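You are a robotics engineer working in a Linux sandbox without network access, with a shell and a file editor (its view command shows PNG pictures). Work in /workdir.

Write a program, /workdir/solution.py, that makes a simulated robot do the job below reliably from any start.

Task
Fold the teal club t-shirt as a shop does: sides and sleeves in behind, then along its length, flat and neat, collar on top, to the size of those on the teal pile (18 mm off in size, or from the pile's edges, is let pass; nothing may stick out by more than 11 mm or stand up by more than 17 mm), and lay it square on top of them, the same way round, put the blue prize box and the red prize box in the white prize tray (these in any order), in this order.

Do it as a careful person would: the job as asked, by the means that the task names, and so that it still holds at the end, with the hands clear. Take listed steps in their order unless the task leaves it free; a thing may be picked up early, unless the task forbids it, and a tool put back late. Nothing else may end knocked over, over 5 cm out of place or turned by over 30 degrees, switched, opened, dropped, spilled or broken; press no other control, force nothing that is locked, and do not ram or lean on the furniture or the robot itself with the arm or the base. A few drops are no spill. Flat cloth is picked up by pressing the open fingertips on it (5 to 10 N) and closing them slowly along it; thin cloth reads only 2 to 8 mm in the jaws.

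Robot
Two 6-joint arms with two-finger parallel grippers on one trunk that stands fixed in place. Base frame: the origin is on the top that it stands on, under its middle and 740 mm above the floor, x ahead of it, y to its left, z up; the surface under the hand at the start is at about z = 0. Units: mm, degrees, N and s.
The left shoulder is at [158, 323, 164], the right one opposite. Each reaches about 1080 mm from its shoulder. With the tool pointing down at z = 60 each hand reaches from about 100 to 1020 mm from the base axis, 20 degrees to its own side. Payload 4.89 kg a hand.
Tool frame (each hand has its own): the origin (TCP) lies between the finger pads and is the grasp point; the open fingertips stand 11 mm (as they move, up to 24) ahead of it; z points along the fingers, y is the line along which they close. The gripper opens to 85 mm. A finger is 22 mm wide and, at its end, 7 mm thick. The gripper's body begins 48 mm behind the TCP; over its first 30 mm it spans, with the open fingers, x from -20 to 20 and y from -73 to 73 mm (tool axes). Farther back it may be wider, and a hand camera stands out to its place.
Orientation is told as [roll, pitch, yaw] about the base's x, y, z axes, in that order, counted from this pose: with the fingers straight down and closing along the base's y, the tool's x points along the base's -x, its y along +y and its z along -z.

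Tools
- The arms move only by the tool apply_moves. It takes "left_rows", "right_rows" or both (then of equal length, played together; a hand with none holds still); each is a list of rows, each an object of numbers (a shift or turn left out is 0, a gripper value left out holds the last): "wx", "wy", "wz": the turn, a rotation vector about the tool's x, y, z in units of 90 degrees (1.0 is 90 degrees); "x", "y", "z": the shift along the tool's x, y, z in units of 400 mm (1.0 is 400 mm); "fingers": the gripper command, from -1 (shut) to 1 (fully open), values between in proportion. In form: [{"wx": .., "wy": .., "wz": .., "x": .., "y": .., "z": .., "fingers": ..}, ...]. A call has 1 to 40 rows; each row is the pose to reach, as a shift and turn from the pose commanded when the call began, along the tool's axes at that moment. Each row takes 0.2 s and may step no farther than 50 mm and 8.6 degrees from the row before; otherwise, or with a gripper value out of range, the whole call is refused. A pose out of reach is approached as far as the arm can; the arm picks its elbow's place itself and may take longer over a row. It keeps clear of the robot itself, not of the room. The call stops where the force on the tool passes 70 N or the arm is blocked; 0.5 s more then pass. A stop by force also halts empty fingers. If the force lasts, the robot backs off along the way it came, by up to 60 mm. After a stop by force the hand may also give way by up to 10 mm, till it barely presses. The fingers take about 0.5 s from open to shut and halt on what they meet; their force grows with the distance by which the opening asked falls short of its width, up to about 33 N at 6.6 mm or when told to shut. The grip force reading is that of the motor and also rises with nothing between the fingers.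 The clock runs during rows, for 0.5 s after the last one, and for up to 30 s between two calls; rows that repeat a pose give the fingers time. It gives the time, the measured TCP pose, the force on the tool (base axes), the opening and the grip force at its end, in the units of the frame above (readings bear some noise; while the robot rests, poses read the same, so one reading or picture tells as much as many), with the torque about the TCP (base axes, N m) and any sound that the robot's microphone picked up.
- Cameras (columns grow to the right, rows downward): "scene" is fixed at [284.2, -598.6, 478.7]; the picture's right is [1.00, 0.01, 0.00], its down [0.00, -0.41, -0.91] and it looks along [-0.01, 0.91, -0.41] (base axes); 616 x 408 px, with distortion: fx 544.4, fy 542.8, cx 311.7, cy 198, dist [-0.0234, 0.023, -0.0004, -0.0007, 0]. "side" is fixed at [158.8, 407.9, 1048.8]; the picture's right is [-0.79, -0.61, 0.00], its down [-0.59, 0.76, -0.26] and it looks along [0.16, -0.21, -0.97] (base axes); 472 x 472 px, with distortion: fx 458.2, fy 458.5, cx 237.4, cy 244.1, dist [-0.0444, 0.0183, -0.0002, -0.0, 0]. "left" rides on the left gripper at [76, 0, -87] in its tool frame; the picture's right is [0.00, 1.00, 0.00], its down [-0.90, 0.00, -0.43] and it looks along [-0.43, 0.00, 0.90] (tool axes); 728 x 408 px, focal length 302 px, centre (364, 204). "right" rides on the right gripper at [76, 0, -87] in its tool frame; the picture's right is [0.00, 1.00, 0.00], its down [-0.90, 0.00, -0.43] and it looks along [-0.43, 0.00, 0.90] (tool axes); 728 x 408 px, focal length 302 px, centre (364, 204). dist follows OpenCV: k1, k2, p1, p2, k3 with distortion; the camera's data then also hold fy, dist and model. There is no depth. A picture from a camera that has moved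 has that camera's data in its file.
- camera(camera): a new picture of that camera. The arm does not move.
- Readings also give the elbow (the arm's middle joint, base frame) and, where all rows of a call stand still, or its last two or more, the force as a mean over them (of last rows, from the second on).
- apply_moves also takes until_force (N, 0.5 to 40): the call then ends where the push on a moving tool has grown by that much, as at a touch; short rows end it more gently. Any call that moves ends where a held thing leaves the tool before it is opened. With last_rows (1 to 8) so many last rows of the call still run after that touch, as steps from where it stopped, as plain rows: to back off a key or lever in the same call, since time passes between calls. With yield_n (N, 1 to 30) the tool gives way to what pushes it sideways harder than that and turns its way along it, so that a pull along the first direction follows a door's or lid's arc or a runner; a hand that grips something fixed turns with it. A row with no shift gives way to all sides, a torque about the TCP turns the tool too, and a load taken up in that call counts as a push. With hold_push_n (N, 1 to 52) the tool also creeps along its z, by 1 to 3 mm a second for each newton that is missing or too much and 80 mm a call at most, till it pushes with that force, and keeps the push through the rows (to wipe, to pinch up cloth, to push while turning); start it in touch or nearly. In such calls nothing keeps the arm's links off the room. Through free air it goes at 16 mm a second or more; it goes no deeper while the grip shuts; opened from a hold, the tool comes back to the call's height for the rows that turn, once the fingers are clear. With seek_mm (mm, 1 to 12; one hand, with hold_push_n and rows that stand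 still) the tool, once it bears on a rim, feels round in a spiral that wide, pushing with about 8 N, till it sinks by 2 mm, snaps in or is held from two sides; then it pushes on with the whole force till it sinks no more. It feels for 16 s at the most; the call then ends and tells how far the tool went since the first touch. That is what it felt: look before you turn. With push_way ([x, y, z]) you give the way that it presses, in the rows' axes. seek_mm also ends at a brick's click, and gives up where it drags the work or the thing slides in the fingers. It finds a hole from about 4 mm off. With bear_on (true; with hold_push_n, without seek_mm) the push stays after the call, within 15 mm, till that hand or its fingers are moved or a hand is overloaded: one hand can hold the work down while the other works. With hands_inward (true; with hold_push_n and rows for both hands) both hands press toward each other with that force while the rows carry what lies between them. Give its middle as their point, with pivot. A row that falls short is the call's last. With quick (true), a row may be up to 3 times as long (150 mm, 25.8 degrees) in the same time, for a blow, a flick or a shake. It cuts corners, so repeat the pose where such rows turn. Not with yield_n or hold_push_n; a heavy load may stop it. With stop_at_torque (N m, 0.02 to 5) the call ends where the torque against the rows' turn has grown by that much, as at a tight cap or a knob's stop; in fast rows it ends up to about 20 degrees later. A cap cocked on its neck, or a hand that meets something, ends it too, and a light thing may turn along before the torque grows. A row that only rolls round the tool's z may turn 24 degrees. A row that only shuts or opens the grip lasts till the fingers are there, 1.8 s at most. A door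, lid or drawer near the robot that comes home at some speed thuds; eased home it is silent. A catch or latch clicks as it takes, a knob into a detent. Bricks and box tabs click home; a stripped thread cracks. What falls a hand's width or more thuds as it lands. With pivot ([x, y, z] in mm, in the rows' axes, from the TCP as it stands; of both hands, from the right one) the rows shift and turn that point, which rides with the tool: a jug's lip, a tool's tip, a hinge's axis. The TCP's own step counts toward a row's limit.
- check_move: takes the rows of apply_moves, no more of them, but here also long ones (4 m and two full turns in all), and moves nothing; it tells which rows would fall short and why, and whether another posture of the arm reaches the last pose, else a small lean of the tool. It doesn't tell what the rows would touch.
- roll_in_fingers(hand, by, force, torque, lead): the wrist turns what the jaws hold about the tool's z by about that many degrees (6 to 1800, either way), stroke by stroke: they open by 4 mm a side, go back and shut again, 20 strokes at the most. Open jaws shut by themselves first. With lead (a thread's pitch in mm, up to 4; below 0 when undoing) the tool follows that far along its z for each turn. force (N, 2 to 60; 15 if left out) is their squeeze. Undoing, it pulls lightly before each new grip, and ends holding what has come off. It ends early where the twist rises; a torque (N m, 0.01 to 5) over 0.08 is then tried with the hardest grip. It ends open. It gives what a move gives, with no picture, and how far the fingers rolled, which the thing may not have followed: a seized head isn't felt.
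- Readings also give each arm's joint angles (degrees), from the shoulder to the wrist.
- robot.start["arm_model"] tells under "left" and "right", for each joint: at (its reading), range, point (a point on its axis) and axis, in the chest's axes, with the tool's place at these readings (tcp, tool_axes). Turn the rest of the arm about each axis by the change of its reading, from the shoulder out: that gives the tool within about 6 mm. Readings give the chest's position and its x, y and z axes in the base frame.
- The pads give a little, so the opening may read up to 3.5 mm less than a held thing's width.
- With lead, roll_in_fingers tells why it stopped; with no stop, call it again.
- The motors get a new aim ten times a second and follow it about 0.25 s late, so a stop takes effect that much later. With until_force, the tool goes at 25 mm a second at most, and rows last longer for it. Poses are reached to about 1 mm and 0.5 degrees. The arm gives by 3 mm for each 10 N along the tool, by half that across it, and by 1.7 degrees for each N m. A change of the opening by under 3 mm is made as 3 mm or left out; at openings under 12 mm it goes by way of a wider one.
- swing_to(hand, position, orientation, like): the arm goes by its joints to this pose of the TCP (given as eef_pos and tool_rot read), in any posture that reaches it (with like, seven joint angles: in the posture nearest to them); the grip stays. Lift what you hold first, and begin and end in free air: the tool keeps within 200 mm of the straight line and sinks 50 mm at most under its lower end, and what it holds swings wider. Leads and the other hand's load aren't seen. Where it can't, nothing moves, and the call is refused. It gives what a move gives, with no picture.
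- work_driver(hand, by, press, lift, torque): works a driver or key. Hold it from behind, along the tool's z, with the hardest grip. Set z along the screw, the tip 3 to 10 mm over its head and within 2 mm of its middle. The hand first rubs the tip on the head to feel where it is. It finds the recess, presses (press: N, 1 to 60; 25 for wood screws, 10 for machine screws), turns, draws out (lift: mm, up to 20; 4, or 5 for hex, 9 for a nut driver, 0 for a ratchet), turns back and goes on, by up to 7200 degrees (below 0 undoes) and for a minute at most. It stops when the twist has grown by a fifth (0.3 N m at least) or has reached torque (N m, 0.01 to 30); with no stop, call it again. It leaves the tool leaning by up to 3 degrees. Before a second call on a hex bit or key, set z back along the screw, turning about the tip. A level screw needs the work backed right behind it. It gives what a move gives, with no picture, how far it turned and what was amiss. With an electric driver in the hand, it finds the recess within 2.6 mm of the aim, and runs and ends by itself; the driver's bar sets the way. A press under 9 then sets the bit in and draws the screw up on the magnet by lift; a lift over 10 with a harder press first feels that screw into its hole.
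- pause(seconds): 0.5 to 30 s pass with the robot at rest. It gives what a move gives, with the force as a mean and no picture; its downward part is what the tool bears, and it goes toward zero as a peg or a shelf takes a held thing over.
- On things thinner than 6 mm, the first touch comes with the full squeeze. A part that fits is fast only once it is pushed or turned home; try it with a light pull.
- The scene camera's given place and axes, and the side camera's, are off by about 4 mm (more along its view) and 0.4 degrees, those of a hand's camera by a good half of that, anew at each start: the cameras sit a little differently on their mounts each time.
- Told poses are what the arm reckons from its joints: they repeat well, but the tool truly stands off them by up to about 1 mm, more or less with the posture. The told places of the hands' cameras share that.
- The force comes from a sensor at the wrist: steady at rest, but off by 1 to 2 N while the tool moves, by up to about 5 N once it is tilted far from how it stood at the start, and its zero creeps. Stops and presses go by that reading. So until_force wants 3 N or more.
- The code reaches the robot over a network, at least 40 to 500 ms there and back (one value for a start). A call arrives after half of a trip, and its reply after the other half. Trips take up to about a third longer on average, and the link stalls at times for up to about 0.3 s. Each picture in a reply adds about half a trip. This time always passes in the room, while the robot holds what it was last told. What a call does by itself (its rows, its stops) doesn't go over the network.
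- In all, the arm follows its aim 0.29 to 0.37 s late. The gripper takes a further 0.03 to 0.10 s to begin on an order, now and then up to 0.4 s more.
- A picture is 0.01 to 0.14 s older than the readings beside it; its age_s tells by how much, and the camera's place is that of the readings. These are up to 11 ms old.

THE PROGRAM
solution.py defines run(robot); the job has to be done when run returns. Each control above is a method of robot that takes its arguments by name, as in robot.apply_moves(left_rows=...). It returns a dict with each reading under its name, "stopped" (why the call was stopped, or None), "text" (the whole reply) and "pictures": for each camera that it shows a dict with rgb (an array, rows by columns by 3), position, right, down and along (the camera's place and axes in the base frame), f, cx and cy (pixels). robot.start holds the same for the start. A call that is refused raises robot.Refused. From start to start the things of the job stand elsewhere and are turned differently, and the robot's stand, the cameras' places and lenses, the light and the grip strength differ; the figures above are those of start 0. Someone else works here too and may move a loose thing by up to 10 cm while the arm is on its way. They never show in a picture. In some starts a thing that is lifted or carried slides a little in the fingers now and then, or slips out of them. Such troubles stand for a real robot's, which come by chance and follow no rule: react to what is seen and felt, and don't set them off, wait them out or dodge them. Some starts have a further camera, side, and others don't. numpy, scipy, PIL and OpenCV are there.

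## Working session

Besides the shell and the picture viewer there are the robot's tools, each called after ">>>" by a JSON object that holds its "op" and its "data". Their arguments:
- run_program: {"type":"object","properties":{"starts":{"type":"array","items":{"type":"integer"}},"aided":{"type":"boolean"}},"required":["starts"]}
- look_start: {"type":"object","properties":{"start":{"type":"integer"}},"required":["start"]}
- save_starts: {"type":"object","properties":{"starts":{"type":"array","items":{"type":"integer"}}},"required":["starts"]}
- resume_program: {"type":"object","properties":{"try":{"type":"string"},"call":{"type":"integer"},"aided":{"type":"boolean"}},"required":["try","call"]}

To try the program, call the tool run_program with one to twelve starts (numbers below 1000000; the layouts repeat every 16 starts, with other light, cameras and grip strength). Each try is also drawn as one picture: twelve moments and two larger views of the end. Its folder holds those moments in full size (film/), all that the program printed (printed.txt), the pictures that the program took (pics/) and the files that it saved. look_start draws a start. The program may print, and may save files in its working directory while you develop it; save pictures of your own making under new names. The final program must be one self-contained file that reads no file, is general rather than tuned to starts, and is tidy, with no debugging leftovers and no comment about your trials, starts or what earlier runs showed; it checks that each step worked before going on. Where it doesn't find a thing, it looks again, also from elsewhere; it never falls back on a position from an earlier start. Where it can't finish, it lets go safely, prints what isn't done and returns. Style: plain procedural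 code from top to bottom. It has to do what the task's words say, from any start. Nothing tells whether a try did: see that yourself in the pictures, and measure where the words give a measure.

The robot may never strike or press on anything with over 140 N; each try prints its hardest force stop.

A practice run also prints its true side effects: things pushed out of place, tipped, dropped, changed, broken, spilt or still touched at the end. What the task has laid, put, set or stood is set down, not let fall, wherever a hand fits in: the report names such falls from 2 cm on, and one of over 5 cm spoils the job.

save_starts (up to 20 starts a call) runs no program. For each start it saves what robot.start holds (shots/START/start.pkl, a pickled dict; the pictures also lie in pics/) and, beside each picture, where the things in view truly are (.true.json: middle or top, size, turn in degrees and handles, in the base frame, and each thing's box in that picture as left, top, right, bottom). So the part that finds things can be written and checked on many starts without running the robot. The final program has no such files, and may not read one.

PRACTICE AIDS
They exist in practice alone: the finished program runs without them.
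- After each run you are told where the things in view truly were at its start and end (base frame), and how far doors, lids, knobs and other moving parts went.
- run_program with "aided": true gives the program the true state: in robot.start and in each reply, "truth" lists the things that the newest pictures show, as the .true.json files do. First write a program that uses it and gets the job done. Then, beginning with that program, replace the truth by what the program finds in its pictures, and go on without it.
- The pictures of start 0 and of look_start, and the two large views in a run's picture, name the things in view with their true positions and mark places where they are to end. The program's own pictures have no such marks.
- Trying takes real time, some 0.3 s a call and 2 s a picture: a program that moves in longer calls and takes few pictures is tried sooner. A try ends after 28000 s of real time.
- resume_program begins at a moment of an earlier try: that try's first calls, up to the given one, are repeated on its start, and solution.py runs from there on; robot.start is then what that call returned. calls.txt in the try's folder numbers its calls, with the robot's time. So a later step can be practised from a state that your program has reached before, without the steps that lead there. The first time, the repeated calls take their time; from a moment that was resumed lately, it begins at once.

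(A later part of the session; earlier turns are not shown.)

View /workdir/v/t.png

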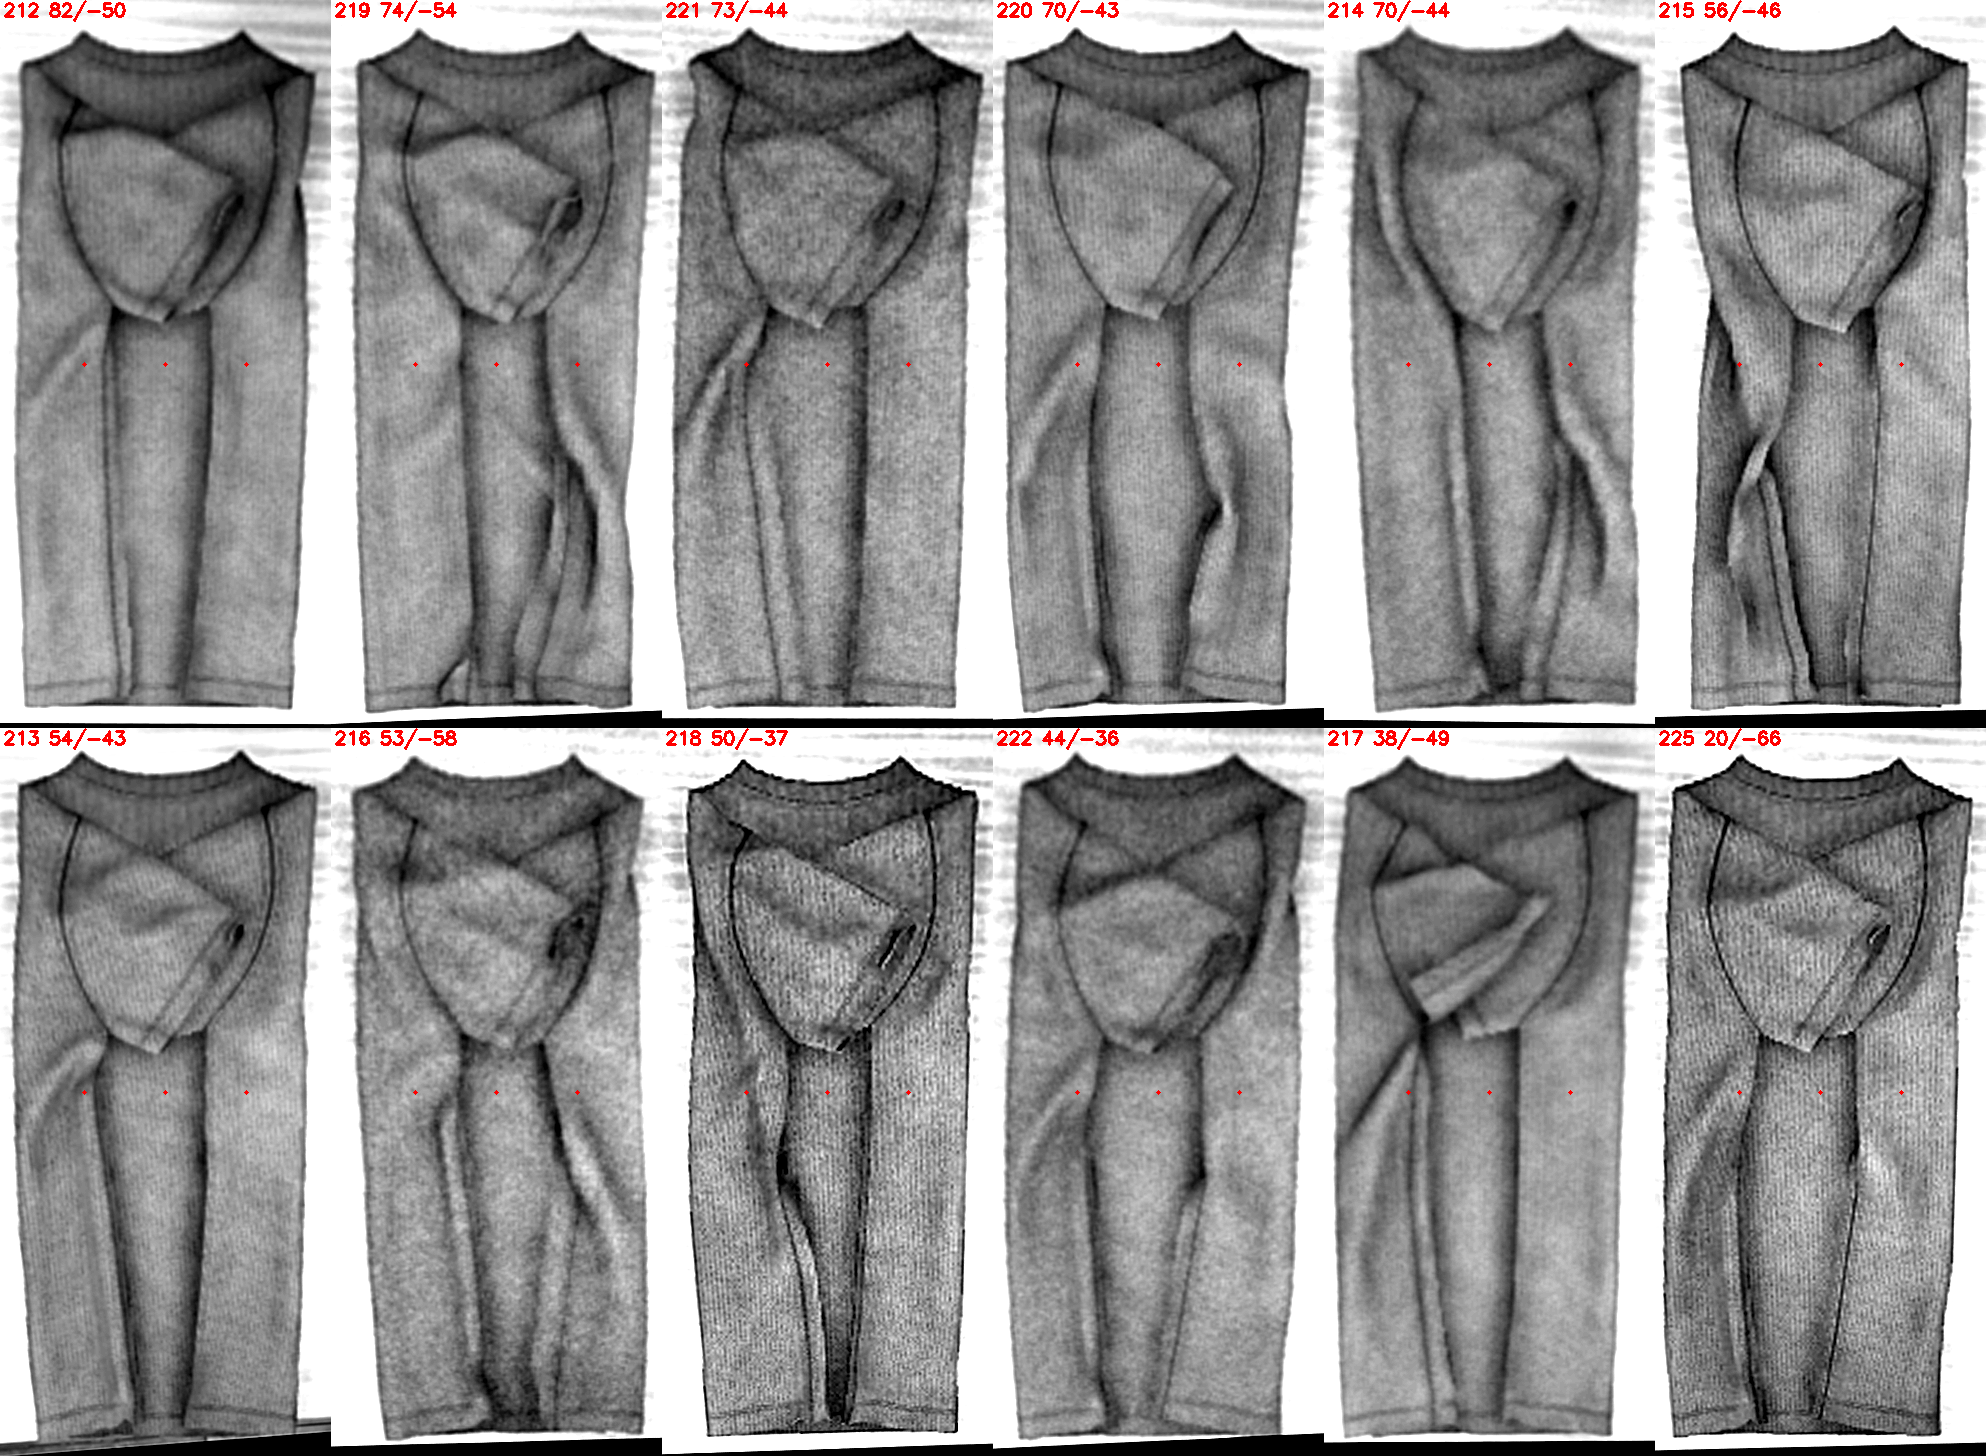

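```bash
cd /workdir; cat dev/m/b_steps.py; cat dev/m/x6.py 2>/dev/null || cat dev/x6.py
```

```text
# ---------------------------------------------------------------- finding the pile, the tray and the boxes

TRAY = (171, 113)             # outside, as seen from above
BOX, BOX_ON_EDGE = (54, 54), (56, 30)
BLOCKS = {'white': ([TRAY], 25), 'red': ([BOX, BOX_ON_EDGE], 20), 'blue': ([BOX, BOX_ON_EDGE], 20)}
PILE_EDGE_Z = 22
LEFT_ASIDE = at((100, 900), 320)
RIGHT_ASIDE = at((400, -60), 300)


def look_from(xy, yaw=0, tilt=10):
    """A picture from the right hand's camera standing above xy; at a tilt of 25 it looks straight down."""
    q = at(xy, 420, yaw, -tilt * unit(yaw))
    q[:3] -= axes(q) @ CAMERA
    try_move(RIGHT, [q], OPEN, rest=2)
    return take_picture(RIGHT)


def find_pile(z=PILE_EDGE_Z):
    """The frame at the middle of the top shirt's fold, its length and its width."""
    for stand in ((130, 190), (260, 120), (260, -100)):
        for _ in range(2):
            stand = np.array(stand, float)
            points, edge = cloth_near(look_from(stand, tilt=25), stand, z, gaps=15, half=320)
            if points is None:
                break
            found = packet_frame(points, 0)
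            if found and edge > 0.97:
                return found
            stand = middle(points) + [50, 0]
    raise RuntimeError('the pile is not to be seen')


def best_block(picture, colour, centre, reach):
    """The frame and size of the tray or box of this colour, or None."""
    sizes, z = BLOCKS[colour]
    fits = [(*block(picture, colour, centre, z, size, reach), size) for size in sizes]
    frame, fit, seen, size = max(fits, key=lambda found: found[1] * (found[2] > 0.8))
    return (frame, size) if fit > 0.72 and seen > 0.8 else None


def find_blocks(colours):
    """Looks from one place after another till it has seen the things of all these colours."""
    found = {}
    for stand in ((190, 90), (190, 210), (220, -50), (330, 140), (330, -150), (350, 270), (130, 100)):
        picture = look_from(stand)
        for colour in colours:
            found[colour] = found.get(colour) or best_block(picture, colour, np.add(stand, (130.0, 0)), 240)
        if all(found.values()):
            return [found[colour] for colour in colours]
    raise RuntimeError('not to be seen: the %s thing' % ' and the '.join(c for c in colours if not found[c]))


def calibrate_right_camera():
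    (tray, _), = find_blocks(['white'])
    views = []
    for yaw in (170, 0):
        picture = look_from(tray[:2], yaw)
        views.append((picture, block(picture, 'white', tray[:2], 35, TRAY, 25)[0][:2]))
    calibrate(RIGHT, *views)


# ---------------------------------------------------------------- folding

# Places on the spread shirt are told in its frame, which stands at the middle of the hem.
# Side -1, the right one, is folded first, then side 1.
CUFF_LOW, CUFF_SPAN = np.array([279, 219]), np.array([101, 59])
HEM_WIDTH, CHEST_WIDTH = 186, 202         # of the shirt with its sides folded in
ROLL = 17                                 # cloth that a side fold takes up in its bend
SEAM_LEADS = {-1: 7, 1: 0}                # b beyond the mirror image of a lower corner
SLEEVE_LEADS = {-1: (8, 6, 12), 1: (3, 14, 16)}       # a and b beyond a cuff's mirror image, and z
# Tries at pinching an edge: the opening, how far inside the edge, and the least reading of a good hold.
PINCHES = [(24, 11, 3.4), (22, 9, 3.0), (26, 12, 3.0), (24, 12, 2.6), (26, 14, 2.2), (29, 16, 1.8)]
HEM_WAY = ((40, 55, 20), (100, 110, 40), (200, 120, 45), (300, 100, 32), (413, 35, 20))      # a, z, lean
HEM_LEAD = 10                             # to the left; sliding the folded shirt drags its upper half back


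def overview(centre, z=3, gaps=1):
    """The outline of the shirt near centre, seen by the left hand from high up."""
    x = min(state['shirt'][0] - 20, centre[0] - 20, 410)
    high = at((x, centre[1]), 490, 0, (-max(9.5 - 0.09 * (centre[0] - 20 - x), 0), 0))
    here = pose(LEFT)[0]
    move(LEFT, [shifted(high, z=-160)] * int(here[0] > x + 20 and here[2] < 400) + [high], OPEN, rest=2)
    for aside in (0, 120, -120):
        if aside:
            try_move(LEFT, [shifted(high, (0, aside))], rest=2)
        picture = take_picture(LEFT)
        points, _ = cloth_near(picture, centre + (0, aside), z, gaps)
        if points is not None:
            return points, picture
    raise RuntimeError('the shirt is not to be seen')


def find_shirt():
    """Finds the spread shirt's outline and frame, and corrects the left camera's mount on the way."""
    state['shirt'] = np.array([400.0, 640.0])
    for _ in range(2):
        state['shirt'] = middle(overview(state['shirt'])[0]) + (10, 0)
    centre = state['shirt']
    move(LEFT, [at(centre + (20, 0), 520, 160, 15 * unit(-20))], OPEN, rest=2)
    opposite = take_picture(LEFT)
    points, picture = overview(centre)
    frame = np.r_[centre, 0]
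    moved = track(cloth_near(opposite, centre, 3)[0], frame, local(points, frame), np.ones(len(points), bool))
    calibrate(LEFT, (picture, frame[:2]), (opposite, moved[:2]))
    points, _ = overview(centre)
    frame = np.r_[middle(points) - (250, 0), 0]
    for _ in range(2):
        hem = (hem_corner(points, frame, 1)[0] + hem_corner(points, frame, -1)[0]) / 2
        cuffs = (cuff_edge(points, frame, 1)[0] + cuff_edge(points, frame, -1)[0]) / 2
        frame = np.r_[hem, angle(cuffs - hem)]
    state['outline'], state['frame'] = points, frame


def shirt_shape():
    return local(state['outline'], state['frame'])


def look_again(kept):
    """Looks at the shirt anew and follows its frame by the part of the outline that was left alone."""
    shape = shirt_shape()
    state['outline'], _ = overview(state['shirt'])
    state['frame'] = track(state['outline'], state['frame'], shape, kept(*shape.T))


def press_and_shut(widths, force):
    """Presses the left fingertips straight down while the jaws go through these openings."""
    here = pose(LEFT)[0]
    send(LEFT, [(here, width) for width in widths], hold_push_n=force, push_way=(-axes(here)[2]).tolist())


def tighten():
    """Shuts the left jaws once more if they have come to rest on the cloth with hardly any force."""
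    if state['reading']['left_gripper_force'] < 6:
        press_and_shut([opening(LEFT)[0] + 4.5, 0, 0], 8)


def pinch(q, width, least):
    """Pinches an edge of the cloth; tells whether the jaws hold it well."""
    move(LEFT, [shifted(q, z=50), q], width)
    press_and_shut([width] * 5 + [17, 12] * (width < 27) + [0] * 2, 8)
    squeezed = np.interp(state['reading']['left_gripper_force'], (10, 20), (0, 0.8))
    if max(least - squeezed, 1.2) < opening(LEFT)[0] < 12:
        tighten()
        if opening(LEFT)[0] > 1.2:
            return True
    let_go(LEFT, width, (0, 0), 15)
    return False


def fold_sleeve(side, fold):
    """Turns a sleeve, and the side below it, in over the line b = fold."""
    for width, inset, least in PINCHES:
        frame = state['frame']
        low, way, length = cuff_edge(state['outline'], frame, side)
        if pinch(tip_at(low + 0.65 * length * way - side * inset * perp(way), 7, angle(way)), width, least):
            break
        look_again(lambda a, b: side * b < 60)
    else:
        raise RuntimeError('a cuff could not be pinched')
    a, b = CUFF_LOW + 0.65 * CUFF_SPAN + (inset + width / 2) * unit(-60)
    ahead, across, z = SLEEVE_LEADS[side]
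    end = tip_at(world(frame, a + ahead, 2 * fold - side * (b - ROLL + across)), z,
                 frame[2] - side * 30, 45 * unit(frame[2] + side * 60))
    try_move(LEFT, arc(pose(LEFT)[0], end, 95), step=30)
    back = -30 * axes(end)[:, 2]
    let_go(LEFT, 20, back[:2], back[2])


def hem_width(frame):
    """How wide the hem is, seen by the hand that holds its left corner."""
    centre = world(frame, 20, 0)
    mask, _ = colour_mask(take_picture(LEFT), 'teal', centre, 5, 150, 1)
    a, b = local(square_grid(150)[mask > 0] + centre, frame).T
    return np.ptp(np.percentile(b[a < 25], (0.2, 99.8))) if np.any(a < 25) else 0


def fold_side(side, fold, half_body):
    """Turns the lower end of a side in over the line b = fold."""
    for width, inset, least in PINCHES:
        frame = state['frame']
        corner, way = hem_corner(state['outline'], frame, side)
        yaw = angle(way) + 180 * (side < 0)
        if side < 0:
            move(LEFT, [at((340, 570), 200, yaw)], width)
        b = 2 * fold - side * (half_body - inset - width / 2 - ROLL + SEAM_LEADS[side])
        for a, tilt in ((14, 0), (14, 15), (14, 25), (14, 32), (29, 32), (44, 32), (59, 32)):
            lean, z = -tilt * unit(frame[2]), 11 * np.sin(np.radians(tilt))
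            start = tip_at(corner + a * way - side * inset * perp(way), 7 + z, yaw, lean)
            end = tip_at(world(frame, a, b), 9 + z, wrap(frame[2], yaw), lean)
            if clear_of_base([shifted(start, z=50), shifted(start, z=-7)] + arc(start, end, 42, 4)):
                break
        if pinch(start, width, min(least, 1.8)):
            break
        look_again(lambda a, b: side * b < 60)
    else:
        raise RuntimeError('a side could not be pinched')
    if try_move(LEFT, arc(pose(LEFT)[0], end, 42, 10), step=30) and side > 0:
        spare = min(hem_width(frame) - HEM_WIDTH - 8, 22)
        if spare > 4:
            try_move(LEFT, arc(end, shifted(end, 2 * spare * unit(frame[2] - 90)), 8, 4), step=30)
    let_go(LEFT, 20, -15 * unit(frame[2] + side * 90), 15)


def beyond_fold(side, fold, places):
    """How far the shirt still reaches beyond the line b = fold at these places along it."""
    return max(side * (edge_at(shirt_shape(), a, side) - fold) for a in places)


def fold_sides():
    """Folds one side and its sleeve in, then the other ones, so far that the width comes right."""
    half_body = (edge_at(shirt_shape(), 120, 1) - edge_at(shirt_shape(), 120, -1)) / 2
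    for side in (-1, 1):
        for a, width, places in ((50, HEM_WIDTH, (15, 40)), (340, CHEST_WIDTH, (300, 340, 380))):
            fold = side * width / 2
            if side > 0:
                fold += np.clip(edge_at(shirt_shape(), a, -side) + fold, -10, 10)
            for _ in range(3):
                if a < 200:
                    fold_side(side, fold, half_body)
                else:
                    fold_sleeve(side, fold)
                look_again(lambda a, b: side * b < 55)
                if beyond_fold(side, fold, places) < 45:
                    break
            else:
                raise RuntimeError('a side does not stay folded')


def fold_in_half():
    """Gathers the hem with both folded sides between the jaws and carries it up to the collar."""
    for inset, least in ((15, 5), (20, 4.5), (25, 3), (25, 3)):
        frame, shape = state['frame'], shirt_shape()
        ahead, hem = unit(frame[2]), np.percentile(shape[:, 0], 4)
        middles = [(edge_at(shape, a, 1) + edge_at(shape, a, -1)) / 2 + lead
                   for a, lead in ((hem + 20, 0), (430, HEM_LEAD))]
        for tilt in (0, 15, 25, 32):
            start = at(world(frame, hem + inset, middles[0]), 22 + 11 * np.sin(np.radians(tilt)),
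                       frame[2], -tilt * ahead)
            start[:3] -= 12 * axes(start)[:, 2]
            if clear_of_base([shifted(start, z=50), shifted(start, z=-12)]):
                break
        move(LEFT, [shifted(start, z=50), start], OPEN)
        press_and_shut([OPEN] * 7 + [0] * 2, 7)
        if opening(LEFT)[0] > least:
            tighten()
            try_move(LEFT, [tip_at(world(frame, a, np.interp(a, (0, 450), middles)), z, frame[2], -tilt * ahead)
                            for a, z, tilt in HEM_WAY if a > hem + inset], step=35)
            let_go(LEFT, 40, 15 * ahead, 12)
            move(LEFT, [at(world(frame, 300, 0), 250, frame[2])])
        else:
            let_go(LEFT, OPEN, (0, 0), 15)
        look_again(lambda a, b: a > 300)
        if shirt_shape()[:, 0].min() > 150:
            return find_packet(world(frame, 360, 0), frame[2])[0]
    raise RuntimeError('the hem could not be carried to the collar')


def find_packet(centre, heading):
    """The frame at the middle of the folded shirt's fold, and its length."""
    for aside in (0, -80):
        found = packet_frame(overview(centre + (0, aside), z=10, gaps=15)[0], heading)
        if found:
            return found[:2]
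    raise RuntimeError('the shirt does not lie folded to size')


# ---------------------------------------------------------------- laying the shirt on the pile

MEETING = np.array([520.0, 405.0])        # both hands reach a shirt that lies here
SLIDE_HEADING = 138                       # of the sliding hand; the shirt lags behind it
LIFTING = ((15, 0, 50), (30, 5, 120), (35, 20, 200), (0, 50, 295))      # a, b and z of the held fold
SKEW = 0                                  # makes up for the twist that the hands' unlike leans give the shirt
# Way of the held fold: a and z over the pile's fold, the leans of both hands that keep the arms clear of
# their bases and the mast, and the share of the sideways lean that follows the pile's place.
LAYING = np.array([(347, 305, 0, -3, 0, 3, 0), (325, 280, 0, -2, 0, 4, 0), (295, 258, 2, -1, 2, 5, 0),
                   (252, 228, 5, 1, 5, 5, 0), (202, 192, 9, 5, 5, 8, 0.08), (146, 152, 13, 6, 1, 7, 0.33),
                   (91, 112, 23, 12, -10, 4, 0.76), (51, 80, 21, 10, -20, 0, 0.82), (29, 58, 27, 4, -29, -4, 0.73)])
SCOOP_LEANS = np.array([(5, 3), (18, -3)])     # along a and b, of the left and the right hand
PATS = ((165, -75), (165, 75), (165, 0), (85, -75), (85, 70), (85, 0))


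def slide_packet(frame):
    """Slides and turns the folded shirt, under the open fingertips, to where both hands reach it."""
    for _ in range(3):
        centre = world(frame, 115, 0)
        move(LEFT, [at(centre, 120, frame[2]), at(centre, 34, frame[2])], OPEN)
        press_and_shut([OPEN] * 6, 5)
        start = pose(LEFT)[0]
        end = at(MEETING, start[2], SLIDE_HEADING)
        send(LEFT, [(start + (end - start) * min(i / 24, 1), OPEN) for i in range(1, 27)], hold_push_n=5)
        move(LEFT, [shifted(pose(LEFT)[0], z=80)])
        frame, length = find_packet(MEETING, SLIDE_HEADING - 15)
        if np.linalg.norm(world(frame, 115, 0) - MEETING) < 60 and frame[2] > 100:
            return frame, length
    raise RuntimeError('the folded shirt could not be slid within reach of both hands')


def both_at(xy, z, heading, left_lean, right_lean, apart=116):
    """Both hands side by side on a fold, their cameras turned outward."""
    across = apart / 2 * unit(heading + 90)
    return np.array([tip_at(xy - across, z, heading - 270, left_lean),
                     tip_at(xy + across, z, heading - 90, right_lean)])


def scoop(frame):
    """Takes the folded shirt by its fold with both hands and raises it; returns the frame in which it lay."""
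    for width, inset in ((50, 12), (50, 15), (56, 18)):
        leans = SCOOP_LEANS @ [unit(frame[2]), unit(frame[2] + 90)]
        grasp = both_at(world(frame, inset, 0), 8, frame[2], *leans)
        grasp[:, 2] += (width / 2 + 7) * np.sin(np.radians(SCOOP_LEANS[:, 0]))
        away = at(grasp[1, :2] - (0, 200), 260, grasp[1, 3], grasp[1, 4:])
        move(LEFT, [pose(LEFT)[0] - [0, 0, 160, 40, 0, 0], shifted(grasp[0], z=170)], width)
        move(RIGHT, [away, shifted(grasp[1], z=170)], width)
        move(BOTH, [shifted(grasp, z=70), grasp], width)
        send(BOTH, [(pose(BOTH), w) for w in [width] * 6 + [0] * 2], hold_push_n=8)
        held = pose(BOTH)
        if opening(BOTH).min() > 5:
            lifts = [both_at(world(frame, a, b), z, frame[2], *held[:, 4:]) for a, b, z in LIFTING[:2]]
            if try_move(BOTH, lifts, step=35) and opening(BOTH).min() > 1.5:
                return frame
            move(BOTH, [shifted(held, z=12)], step=25)
        let_go(BOTH, width, (0, 0), 15)
        move(RIGHT, [shifted(grasp[1], z=170), away, RIGHT_ASIDE])
        frame, _ = find_packet(world(frame, 115, 0), frame[2])
    raise RuntimeError('the folded shirt could not be taken up')


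def over_pile(pile, row, skew=SKEW, apart=116):
    """Both hands at a row of the laying way."""
    sideways = (pile[:2] - (-50, 200)) @ (0.27, 0.45) * np.array([0, 1])
    return both_at(world(pile + [0, 0, skew], row[0], 0), row[1], pile[2] + skew + 180,
                   *(row[2:6].reshape(2, 2) + row[6] * sideways), apart)


def carry_to_pile(frame, pile, size):
    """Lifts the shirt by its fold till it hangs and brings it before the pile; returns where that is now."""
    leans, heading = pose(BOTH)[:, 4:], pile[2] + SKEW + 180
    move(BOTH, [both_at(world(frame, a, b), z, frame[2], *leans) for a, b, z in LIFTING[2:]], step=35, rest=1)
    start, end = world(frame, 0, 50), world(pile + [0, 0, SKEW], LAYING[0, 0], 0)
    move(BOTH, [both_at(start + s * (end - start), 295 + 10 * s, np.interp(s, (0, 0.8), (frame[2], heading)),
                        *((1 - s) * leans + s * LAYING[0, 2:6].reshape(2, 2))) for s in np.arange(1, 7) / 6],
         step=35, rest=3)
    if opening(BOTH).min() < 1.5:
        raise RuntimeError('the shirt has slipped out of a hand')
    centre = world(pile, size[0] / 2, 0)
    seen, fit, _ = block(take_picture(RIGHT), 'teal', centre, PILE_EDGE_Z, size, 110)
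    if fit < 0.45 or np.linalg.norm(seen[:2] - centre) < 25:
        return pile
    seen[2] = wrap(seen[2], pile[2], 90)
    return np.r_[world(seen, -size[0] / 2, 0), seen[2]]


def place_on(pile, size, length):
    """Where the fold of a shirt this long has to lie to be centred on the pile and off the left arm's base."""
    along = np.clip((size[0] - length) / 2 - 2, -15, 2)
    aside = np.clip(LEFT_BASE[1] - 208 - world(pile, 115, 0)[1], -2, 2)
    return np.r_[world(pile, along, aside), pile[2]]


def lay_on_pile(pile):
    """Lays the hanging shirt down from the collar on and presses the corners of its fold."""
    ways = [over_pile(pile, row) for row in LAYING]
    move(BOTH, ways, step=25, turn=5)
    let_go(BOTH, 30, -18 * unit(pile[2]), 10)
    released, corners = pose(BOTH), over_pile(pile, np.r_[15, 52, LAYING[-1, 2:]], 0, 164)
    if reachable(BOTH, [shifted(corners, z=50), corners]):
        move(BOTH, [shifted(corners, z=50)], 0)
        try_move(BOTH, [shifted(corners, z=8), corners], 0, step=10, rest=2)
        move(BOTH, [shifted(corners, z=50), released], 0)
    move(BOTH, [shifted(ways[-3], z=55), shifted(ways[-4], z=60), shifted(ways[-6], z=50), ways[0]], step=40)
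    move(RIGHT, [RIGHT_ASIDE], OPEN)
    move(LEFT, [at((430, 400), 320), at((330, 760), 320), LEFT_ASIDE], OPEN)


def pat_flat(pile):
    for a, b in PATS:
        q = at(world(pile, a, b), 80, pile[2] + 90 * (b != 0), (-12 * (a < 100), 0))
        if reachable(RIGHT, [shifted(q, z=60), shifted(q, z=-20)]):
            move(RIGHT, [shifted(q, z=60), q], 60)
            send(RIGHT, [(q, 60)] * 7, hold_push_n=8)
            move(RIGHT, [shifted(q, z=60)])
    move(RIGHT, [at((250, 150), 250)])


def lies_square(pile, size):
    """Whether the pile, with the shirt on it, still has its outline."""
    points, _ = cloth_near(look_from(world(pile, 160, 0), tilt=25), world(pile, 115, 0), 45, gaps=15, half=320)
    if points is None:
        return False
    return bool(np.all(np.abs(local(points, pile) - (size[0] / 2, 0)) < np.divide(size, 2) + (24, 20)))


# ---------------------------------------------------------------- the prize boxes

GRASP_Z = 32
CARRY_Z = 84                  # clears the tray's rim even with a box that has slid down the fingers


def take_box(colour, box, size, other):
    """Takes a box by two sides that are clear of the other box; tells whether it is held."""
    yaws = [wrap(box[2], 45)] + [wrap(box[2] + 90, 45)] * (size == BOX)
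    yaw = max(yaws, key=lambda yaw: abs(unit(yaw) @ (other - box)[:2]))
    for view in (wrap(yaw, 0, 90), wrap(yaw, 90, 90), wrap(yaw, -90, 90)):
        move(RIGHT, [at(box[:2], 110, view)], OPEN, rest=2)
        found = best_block(take_picture(RIGHT), colour, box[:2], 25)
        if found:
            break
    else:
        return False
    box = found[0]
    grasp = at(box[:2], GRASP_Z + 14 * (size != BOX), wrap(box[2], yaw, 90))
    move(RIGHT, [at(box[:2], 110, grasp[3]), shifted(grasp, z=36)], 78)
    if try_move(RIGHT, [grasp], 78, step=6, until_force=8):
        send(RIGHT, [(grasp, 0)] * 3)
        if 18 < opening(RIGHT)[0] < 58 and try_move(RIGHT, [shifted(grasp, z=CARRY_Z - GRASP_Z)], step=15):
            if opening(RIGHT)[0] > 18:
                return True
    release_box()
    return False


def set_down(above):
    """Carries the held box there and lowers it till it touches; returns how far it came down."""
    if try_move(RIGHT, [above], step=25, turn=6, rest=1) and opening(RIGHT)[0] > 18:
        try_move(RIGHT, [shifted(above, z=-68)], step=4, until_force=6)
    return above[2] - pose(RIGHT)[0, 2]


def release_box():
    here = pose(RIGHT)[0]
    width = min(max(opening(RIGHT)[0], 50) + 14, OPEN)
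    send(RIGHT, [(here, width)] * 3)
    move(RIGHT, [shifted(here, z=40), at(here[:2], 160, here[3])], width, step=20)


def in_tray(box, tray):
    return bool(np.all(np.abs(local(box[:2], tray)) < np.divide(TRAY, 2) - 18))


def put_boxes_in_tray():
    for tries_left in range(8, -1, -1):
        (tray, _), *boxes = find_blocks(['white', 'blue', 'red'])
        outside = [i for i in (0, 1) if not in_tray(boxes[i][0], tray)]
        if not outside:
            return
        if not tries_left:
            break
        (box, size), (other, _) = boxes[outside[0]], boxes[1 - outside[0]]
        if not take_box(('blue', 'red')[outside[0]], box, size, other):
            continue
        tray[2] = wrap(tray[2], 90)
        end = -np.sign(local(other[:2], tray)[0]) if in_tray(other, tray) else 1
        taken = pose(RIGHT)[0]
        above = at(world(tray, 40 * end, 0), taken[2], tray[2])
        if set_down(above) < 34 and opening(RIGHT)[0] > 18:
            move(RIGHT, [above], step=15)
            set_down(taken)
        release_box()
    raise RuntimeError('the boxes could not be put in the tray')


# ---------------------------------------------------------------- the job

def give_up():
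    """Sets down whatever the hands still hold and lifts them clear."""
    holding = tuple(hand for hand in BOTH if 1 < opening([hand])[0] < 58
                    and state['reading'][hand + '_gripper_force'] > 2)
    if holding:
        here = pose(holding)
        try_move(holding, [shifted(here, z=24 - here[:, 2].min())], step=5, until_force=6)
        send(holding, [(pose(holding), 64)] * 3)
    for hands in (LEFT, RIGHT):
        here = pose(hands)[0]
        try_move(hands, [shifted(here, z=max(180 - here[2], 0))], step=25)


def run(robot):
    state.update(robot=robot, reading=robot.start, mount={hand: np.zeros(2) for hand in BOTH})
    to_do = ['fold the shirt', 'lay it square on the pile', 'put the boxes in the tray']
    try:
        move(LEFT, [LEFT_ASIDE], OPEN)
        calibrate_right_camera()
        pile, *size = find_pile()
        move(RIGHT, [RIGHT_ASIDE])
        move(LEFT, [at((330, 760), 330)])
        find_shirt()
        fold_sides()
        packet = fold_in_half()
        to_do.remove('fold the shirt')

        packet, length = slide_packet(packet)
        packet = scoop(packet)
        pile = carry_to_pile(packet, pile, size)
        lay_on_pile(place_on(pile, size, length))
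        pat_flat(pile)
        if lies_square(pile, size):
            to_do.remove('lay it square on the pile')

        put_boxes_in_tray()
        to_do.remove('put the boxes in the tray')
    except (RuntimeError, ValueError, TypeError, robot.Refused) as trouble:
        print('Stopped:', trouble)
        give_up()
    print('Not done: ' + '; '.join(to_do) if to_do else 'Done.')
_run = run
def run(robot):
    k = startno() % 16
    if k // 2 % 2: SLEEVE_LEADS[1] = (-4, 14, 16)
    log('VARIANT', SLEEVE_LEADS, 'lean kept' if k % 2 == 0 else 'lean undone')
    _run(robot)
def measure(tag):
    snap('right', tag); t = truth(); q = pose(BOTH); hf = np.r_[q[:, :2].mean(0), angle(q[0, :2]-q[1, :2])-90]
    f = lambda P: [[*local(np.array(p[:2]), hf).round().astype(int).tolist(), int(p[2])] for p in P]
    if t: log(tag, f(t['own_corners']+[t['neck']]), f(t['corners']))
_lay = lay_on_pile
def lay_on_pile(pile):
    measure('HANG0'); plain = LAYING.copy()
    LAYING[:4, 3] -= (12, 12, 11, 6); LAYING[:4, 5] += (12, 12, 11, 6)
    move(BOTH, [over_pile(pile, LAYING[0])], turn=5, rest=2); measure('HANG1')
    if startno() % 2:
        LAYING[:] = plain
        move(BOTH, [over_pile(pile, LAYING[0])], turn=5, rest=2); measure('HANG2')
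    _lay(pile)
```

```bash
cd /workdir; cat dev/m/a_base.py; cat dev/mk2.sh; ls dev dev/m
```

```text
"""Fold the teal T-shirt, lay it on the pile, then put both prize boxes in the tray.

A pose is [x, y, z, yaw, lean x, lean y]; the lean is the angle by which the fingers point
off the vertical, as a vector on the table. A frame is [x, y, angle]; in it, a runs ahead
(toward the collar) and b to the left. Units are mm, degrees and N.
"""
import cv2
import numpy as np
from scipy.optimize import least_squares
from scipy.spatial import cKDTree
from scipy.spatial.transform import Rotation

LEFT, RIGHT, BOTH = ('left',), ('right',), ('left', 'right')
DOWN = np.diag([-1.0, 1.0, -1.0])
OPEN = 85
TIP = 24                      # the nearly shut fingertips stand this far ahead of the TCP
CAMERA = np.array([76.0, 0.0, -87.0])
LEFT_BASE = np.array([60.0, 420.0])
FINGER = np.array([[0, 408], [0, 400], [60, 325], [150, 305], [215, 255], [228, 241],
                   [258, 241], [265, 275], [238, 375], [275, 408]])
GRIPPER_IN_VIEW = [FINGER, FINGER * [-1, 1] + [720, 0],
                   np.array([[270, 408], [280, 376], [440, 376], [450, 408]])]

state = {}


# ---------------------------------------------------------------- geometry

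def unit(degrees):
    return np.array([np.cos(np.radians(degrees)), np.sin(np.radians(degrees))])


def perp(u):
    return np.array([-u[1], u[0]])


def angle(u):
    return np.degrees(np.arctan2(u[1], u[0]))


def wrap(degrees, near, period=180):
    return near + (degrees - near + period / 2) % period - period / 2


def local(points, frame):
    return (points - frame[:2]) @ np.array([unit(frame[2]), unit(frame[2] + 90)]).T


def world(frame, a, b):
    return frame[:2] + a * unit(frame[2]) + b * unit(frame[2] + 90)


def at(xy, z, yaw=0, lean=(0, 0)):
    return np.array([xy[0], xy[1], z, yaw, lean[0], lean[1]], float)


def axes(q):
    turn = Rotation.from_rotvec([q[5], -q[4], 0], degrees=True) * Rotation.from_euler('z', q[3], degrees=True)
    return turn.as_matrix() @ DOWN


def tip_at(xy, z, yaw=0, lean=(0, 0)):
    """The pose that puts the fingertips, not the TCP, at this place."""
    q = at(xy, z, yaw, lean)
    q[:3] -= TIP * axes(q)[:, 2]
    return q


def shifted(q, xy=(0, 0), z=0):
    return q + [xy[0], xy[1], z, 0, 0, 0]


def arc(start, end, height, count=12):
    return [shifted(start + (end - start) * (1 - np.cos(t)) / 2, z=height * np.sin(t))
            for t in np.linspace(0, np.pi, count + 1)[1:]]


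# ---------------------------------------------------------------- moving

def pose(hands):
    """The measured poses, one row a hand, with the yaw unwrapped by the joint angles."""
    poses = []
    for hand in hands:
        reading = state['reading']
        position, joints = reading[hand + '_eef_pos'], reading[hand + '_joint angles']
        tool = Rotation.from_euler('xyz', reading[hand + '_tool_rot'], degrees=True).as_matrix() @ DOWN
        tilt = np.degrees(np.arccos(np.clip(-tool[2, 2], -1, 1)))
        q = at(position, position[2], 0, tilt * unit(angle(tool[:, 2])))
        wrist = (joints[6] - joints[0]) * (1 if hand == 'left' else -1)
        q[3] = wrap(-angle((axes(q).T @ tool)[:, 0]), wrist, 360)
        poses.append(q)
    return np.array(poses)


def opening(hands):
    return np.array([state['reading'][hand + '_width'] for hand in hands])


def rows_for(hands, path):
    """Turns a list of (poses, opening) into the rows of one call."""
    rows = {}
    for i, (hand, start) in enumerate(zip(hands, pose(hands))):
        tool = axes(start)
        rows[hand + '_rows'] = []
        for poses, width in path:
            q = np.reshape(poses, (-1, 6))[i]
            shift = tool.T @ (q[:3] - start[:3]) / 400
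            turn = Rotation.from_matrix(tool.T @ axes(q)).as_rotvec(degrees=True) / 90
            row = dict(zip(('x', 'y', 'z', 'wx', 'wy', 'wz'), map(float, (*shift, *turn))))
            if width is not None:
                row['fingers'] = float(np.clip(2 * width / OPEN - 1, -1, 1))
            rows[hand + '_rows'].append(row)
    return rows


def send(hands, path, **options):
    state['reading'] = state['robot'].apply_moves(**rows_for(hands, path), **options)
    return state['reading']['stopped']


def try_move(hands, ways, width=None, step=48, turn=8.2, rest=0, **options):
    """Moves through the way poses; tells whether the hands arrived."""
    path, last = [], pose(hands)
    for way in ways:
        way = np.reshape(way, (-1, 6))
        count = int(np.ceil(max(np.linalg.norm((way - last)[:, :3], axis=1).max() / step,
                                np.linalg.norm((way - last)[:, 3:], axis=1).max() / turn, 1)))
        path += [last + (way - last) * i / count for i in range(1, count + 1)]
        last = way
    path += [last] * rest
    while path:
        start = pose(hands)
        count = next((i for i, q in enumerate(path[:40]) if np.abs(q - start)[:, 3].max() > 150), 40)
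        part, path = path[:max(count, 1)], path[max(count, 1):]
        if send(hands, [(q, width) for q in part], **options):
            return False
        if np.linalg.norm(pose(hands) - part[-1], axis=1).max() > 15:
            return False
    return True


def move(hands, ways, width=None, **options):
    if not try_move(hands, ways, width, **options):
        raise RuntimeError('a move ended early: %s' % (state['reading']['stopped'] or 'out of reach'))


def reachable(hands, ways):
    reply = state['robot'].check_move(**rows_for(hands, [(q, None) for q in ways]))
    return 'every row is in reach' in reply['text']


def clear_of_base(ways):
    """Whether the left hand reaches these poses with some room to spare near its own base."""
    return reachable(LEFT, [shifted(q, 6 * unit(angle(LEFT_BASE - q[:2]))) for q in ways])


def let_go(hands, width, wipe, rise):
    """Opens the jaws a little, wipes off what they held and rises."""
    here = pose(hands)
    send(hands, [(here, width)] * 3)
    move(hands, [shifted(here, wipe, rise), shifted(here, wipe, rise + 60)], width, step=25)


# ---------------------------------------------------------------- seeing

def take_picture(hands):
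    """A new picture, with the camera's place corrected by the known error of its mount."""
    picture = state['robot'].camera(camera=hands[0])['pictures'][hands[0]]
    right, down = state['mount'][hands[0]]
    return dict(picture, position=picture['position'] + right * picture['right'] + down * picture['down'])


def calibrate(hands, first, second):
    """Corrects a camera's mount by where it saw one thing in two (picture, xy) views from opposite sides."""
    across = [np.array([picture['right'][:2], picture['down'][:2]]).T for picture, _ in (first, second)]
    error = np.linalg.solve(across[0] - across[1], second[1] - first[1])
    if np.linalg.norm(error) < 12:
        state['mount'][hands[0]] = state['mount'][hands[0]] + error


def project(picture, xy, z):
    ray = np.concatenate([xy, np.full(xy.shape[:-1] + (1,), z)], axis=-1) - picture['position']
    depth = np.maximum(ray @ picture['along'], 1e-3)
    return np.stack([picture['f'] * (ray @ picture['right']) / depth + picture['cx'],
                     picture['f'] * (ray @ picture['down']) / depth + picture['cy']], axis=-1)


def square_grid(half):
    return np.dstack(np.meshgrid(*[np.arange(-half, half + 1.0)] * 2))


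def colour_mask(picture, colour, centre, z, half, gaps):
    """Where the colour is seen on the plane at height z, 1 mm a cell, and what is seen at all."""
    pixels = project(picture, square_grid(half) + centre, z).clip(-9, 9999).astype('f4')
    free = np.zeros(picture['rgb'].shape[:2], 'u1')
    free[2:-2, 2:-2] = 1
    for part in GRIPPER_IN_VIEW:
        cv2.fillPoly(free, [part], 0)
    seen = cv2.remap(cv2.erode(free, np.ones((7, 7), 'u1')), pixels, None, cv2.INTER_NEAREST)
    rgb = picture['rgb'].astype('f4') + 4
    r, g, b = rgb.reshape(-1, 3).T
    woody = (r > 1.1 * g) & (g > 1.25 * b) & (g > 40)
    wood = np.median(rgb.reshape(-1, 3)[woody if woody.any() else slice(None)], axis=0)
    plan = cv2.GaussianBlur(cv2.remap(rgb, pixels, None, cv2.INTER_LINEAR, borderValue=(1, 1, 1)), (0, 0), 1.2)
    r, g, b = np.log(plan / wood).transpose(2, 0, 1)
    mask = {'teal': plan[..., 1] > plan[..., 0] + 2,
            'white': (b - g > 0.18) & (np.abs(g - r - 0.17) < 0.15) & (g > -1.0),
            'red': (r - g + 0.6 * (b - g) > 0.22) & (b - g > -0.05) & (r - g > -0.03),
            'blue': (b - g > 0.48) & (b - r > 0.75)}[colour].astype('u1') * seen
    mask = cv2.morphologyEx(mask, cv2.MORPH_CLOSE, cv2.getStructuringElement(cv2.MORPH_ELLIPSE, (gaps, gaps)))
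    return cv2.morphologyEx(mask, cv2.MORPH_OPEN, np.ones((3, 3), 'u1')), seen


def middle(points):
    moments = cv2.moments(points.astype('f4'))
    return np.array([moments['m10'], moments['m01']]) / moments['m00']


def cloth_near(picture, centre, z, gaps=1, half=450):
    """The outline of the piece of teal cloth nearest to centre and the share of it that is a true edge."""
    mask, seen = colour_mask(picture, 'teal', centre, z, half, gaps)
    pieces = cv2.findContours(mask, cv2.RETR_EXTERNAL, cv2.CHAIN_APPROX_NONE)[0]
    pieces = [piece for piece in pieces if cv2.contourArea(piece) > 15000]
    if not pieces:
        return None, 0
    cells = max(pieces, key=lambda piece: cv2.pointPolygonTest(piece, (half, half), True))[:, 0]
    inside = cv2.erode(seen, np.ones((9, 9), 'u1'), borderValue=0)
    return cells - half + np.asarray(centre, float), inside[cells[:, 1], cells[:, 0]].mean()


def block(picture, colour, centre, z, size, reach):
    """The rectangle of this colour and size that fits best within reach of centre: its frame,
    how well it fits where it is seen, and the share of it that is seen."""
    half = int(np.hypot(*size) / 2) + 12
    mask, seen = colour_mask(picture, colour, centre, z, reach + half, 13)
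    votes = ((2.0 * mask - 1) * seen).astype('f4')

    def match(yaw):
        outside = (np.abs(local(square_grid(half), np.array([0, 0, yaw]))) - np.divide(size, 2)).max(2)
        template = (np.clip(-outside / 3, -1, 1) * (np.abs(outside) < 12)).astype('f4')
        _, score, _, (x, y) = cv2.minMaxLoc(cv2.matchTemplate(votes, template, cv2.TM_CCORR))
        visible = (np.abs(template) * seen[y:y + 2 * half + 1, x:x + 2 * half + 1]).sum()
        return score, (np.array([*(centre + [x - reach, y - reach]), yaw]),
                       score / max(visible, 1), visible / np.abs(template).sum())

    rough = max(range(0, 180, 6), key=lambda yaw: match(yaw)[0])
    return max((match(yaw) for yaw in range(rough - 4, rough + 5)), key=lambda found: found[0])[1]


def normals(points):
    along = np.roll(points, -5, 0) - np.roll(points, 5, 0)
    return along[:, ::-1] * [-1, 1] / (np.linalg.norm(along, axis=1, keepdims=True) + 1e-9)


def fit_line(points):
    centre = points.mean(0)
    way = np.linalg.svd(points - centre, full_matrices=False)[2][0]
    return centre, way * np.sign(way @ (points[-1] - points[0]))


def hem_corner(points, frame, side):
    """The shirt's lower corner on one side and the way from there up its seam."""
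    a, b = local(points, frame).T
    index = np.argmax(side * b - 0.6 * a - 1e3 * (a > 150))
    lines = [fit_line(points[(index + way * np.arange(8, 55)) % len(points)]) for way in (1, -1)]
    on_seam, way = max(lines, key=lambda line: line[1] @ unit(frame[2]))
    return on_seam + way * (way @ (points[index] - on_seam)), way


def cuff_edge(points, frame, side):
    """The lower end of a cuff, the way from there up the cuff, and the cuff's length."""
    shape = local(points, frame)
    outward = normals(shape) @ unit(side * 120)
    cuff = points[(outward > 0.85) & (side * shape[:, 1] > (side * shape[:, 1]).max() - 80) & (shape[:, 0] > 200)]
    if len(cuff) < 40:
        raise RuntimeError('a cuff cannot be made out')
    across = cuff @ unit(frame[2] + side * 120)
    cuff = cuff[np.abs(across - np.percentile(across, 70)) < 14]
    centre, way = fit_line(cuff[np.argsort(cuff @ unit(frame[2]))])
    low, high = np.percentile((cuff - centre) @ way, [1, 99]) + [-4, 4]
    return centre + low * way, way, high - low


def edge_at(shape, a, side):
    """How far to the left (side 1) or right (side -1) an outline in its frame reaches at a."""
    return side * (side * shape[np.abs(shape[:, 0] - a) < 4, 1]).max()


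def track(points, frame, shape, kept):
    """Moves the frame so that the kept part of its former shape lies on the new outline."""
    normal, shape, tree = normals(shape)[kept][::3], shape[kept][::3], cKDTree(points)
    former = world(frame, shape[:, :1], shape[:, 1:])
    shift = min(12 * square_grid(10).reshape(-1, 2), key=lambda s: tree.query(former + s)[0].clip(0, 25).mean())
    frame = frame + np.r_[shift, 0]
    for reach in (40, 20, 10, 6, 4):
        distance, i = tree.query(world(frame, shape[:, :1], shape[:, 1:]))
        near = distance < reach
        frame = least_squares(lambda f: ((local(points[i[near]], f) - shape[near]) * normal[near]).sum(1),
                              frame, loss='soft_l1').x
    return frame


def packet_frame(points, heading):
    """Of a folded shirt: the frame at the middle of its fold, its length and its width; else None."""
    frame = np.r_[middle(points), heading]
    for _ in range(3):
        a, b = local(points, frame).T
        start = np.percentile(a, 5)
        flanks = [(a > start + 25) & (a < start + 185) & (side * b > 60) for side in (1, -1)]
        end = (a < start + 25) & (np.abs(b) < 85)
        if min(part.sum() for part in flanks + [end]) < 40:
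            return None
        left, right = [np.polyfit(a[flank], b[flank], 1) for flank in flanks]
        fold = np.median(a[end])
        slope, offset = (left + right) / 2
        frame = np.r_[world(frame, fold, offset + slope * fold), frame[2] + np.degrees(np.arctan(slope))]
    length, width = a.max() - fold, np.polyval(left - right, fold + 110)
    return (frame, length, width) if 180 < length < 300 and 160 < width < 270 else None
#!/bin/bash
cd /workdir/dev/m; cat a_base.py b_steps.py z_dev.py "$@" > /workdir/solution.py; python3 -m py_compile /workdir/solution.py && rm -rf /workdir/__pycache__
dev:
act.py
act2.py
act3.py
act4.py
act5.py
caps.py
corners.py
e1.py
e10.py
e11.py
e12.py
e2.py
e3.py
e4.py
e5.py
e6.py
e7.py
e8.py
e9.py
endv.py
film.py
g1.py
g2.py
g2b.py
g2c.py
g3.py
grips.py
h1.py
hang.py
held.py
heldm.py
holds.py
kin.py
lay.py
lay2.py
lay3.py
lay4.py
lay5.py
lib.py
m
m1.py
m2.py
mk.sh
mk2.sh
mock.py
ov.py
p1.py
p2.py
p3.py
p4.py
p5.py
p6.py
p7.py
p8.py
pin.py
seam.py
seq.py
skew.py
st.py
strips.py
t1.py
t2.py
t3.py
t4.py
t5.py
things.py
tile.py
tops.py
trk.py
union.py
vis.py
wv.py

dev/m:
a_base.py
a_base_031.txt
b_steps.py
b_steps_020.txt
b_steps_031.txt
b_steps_033.txt
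b_steps_035plus.txt
b_steps_036.txt
r1.py
x1.py
x2.py
x3.py
x4.py
x5.py
x6.py
z_dev.py
```

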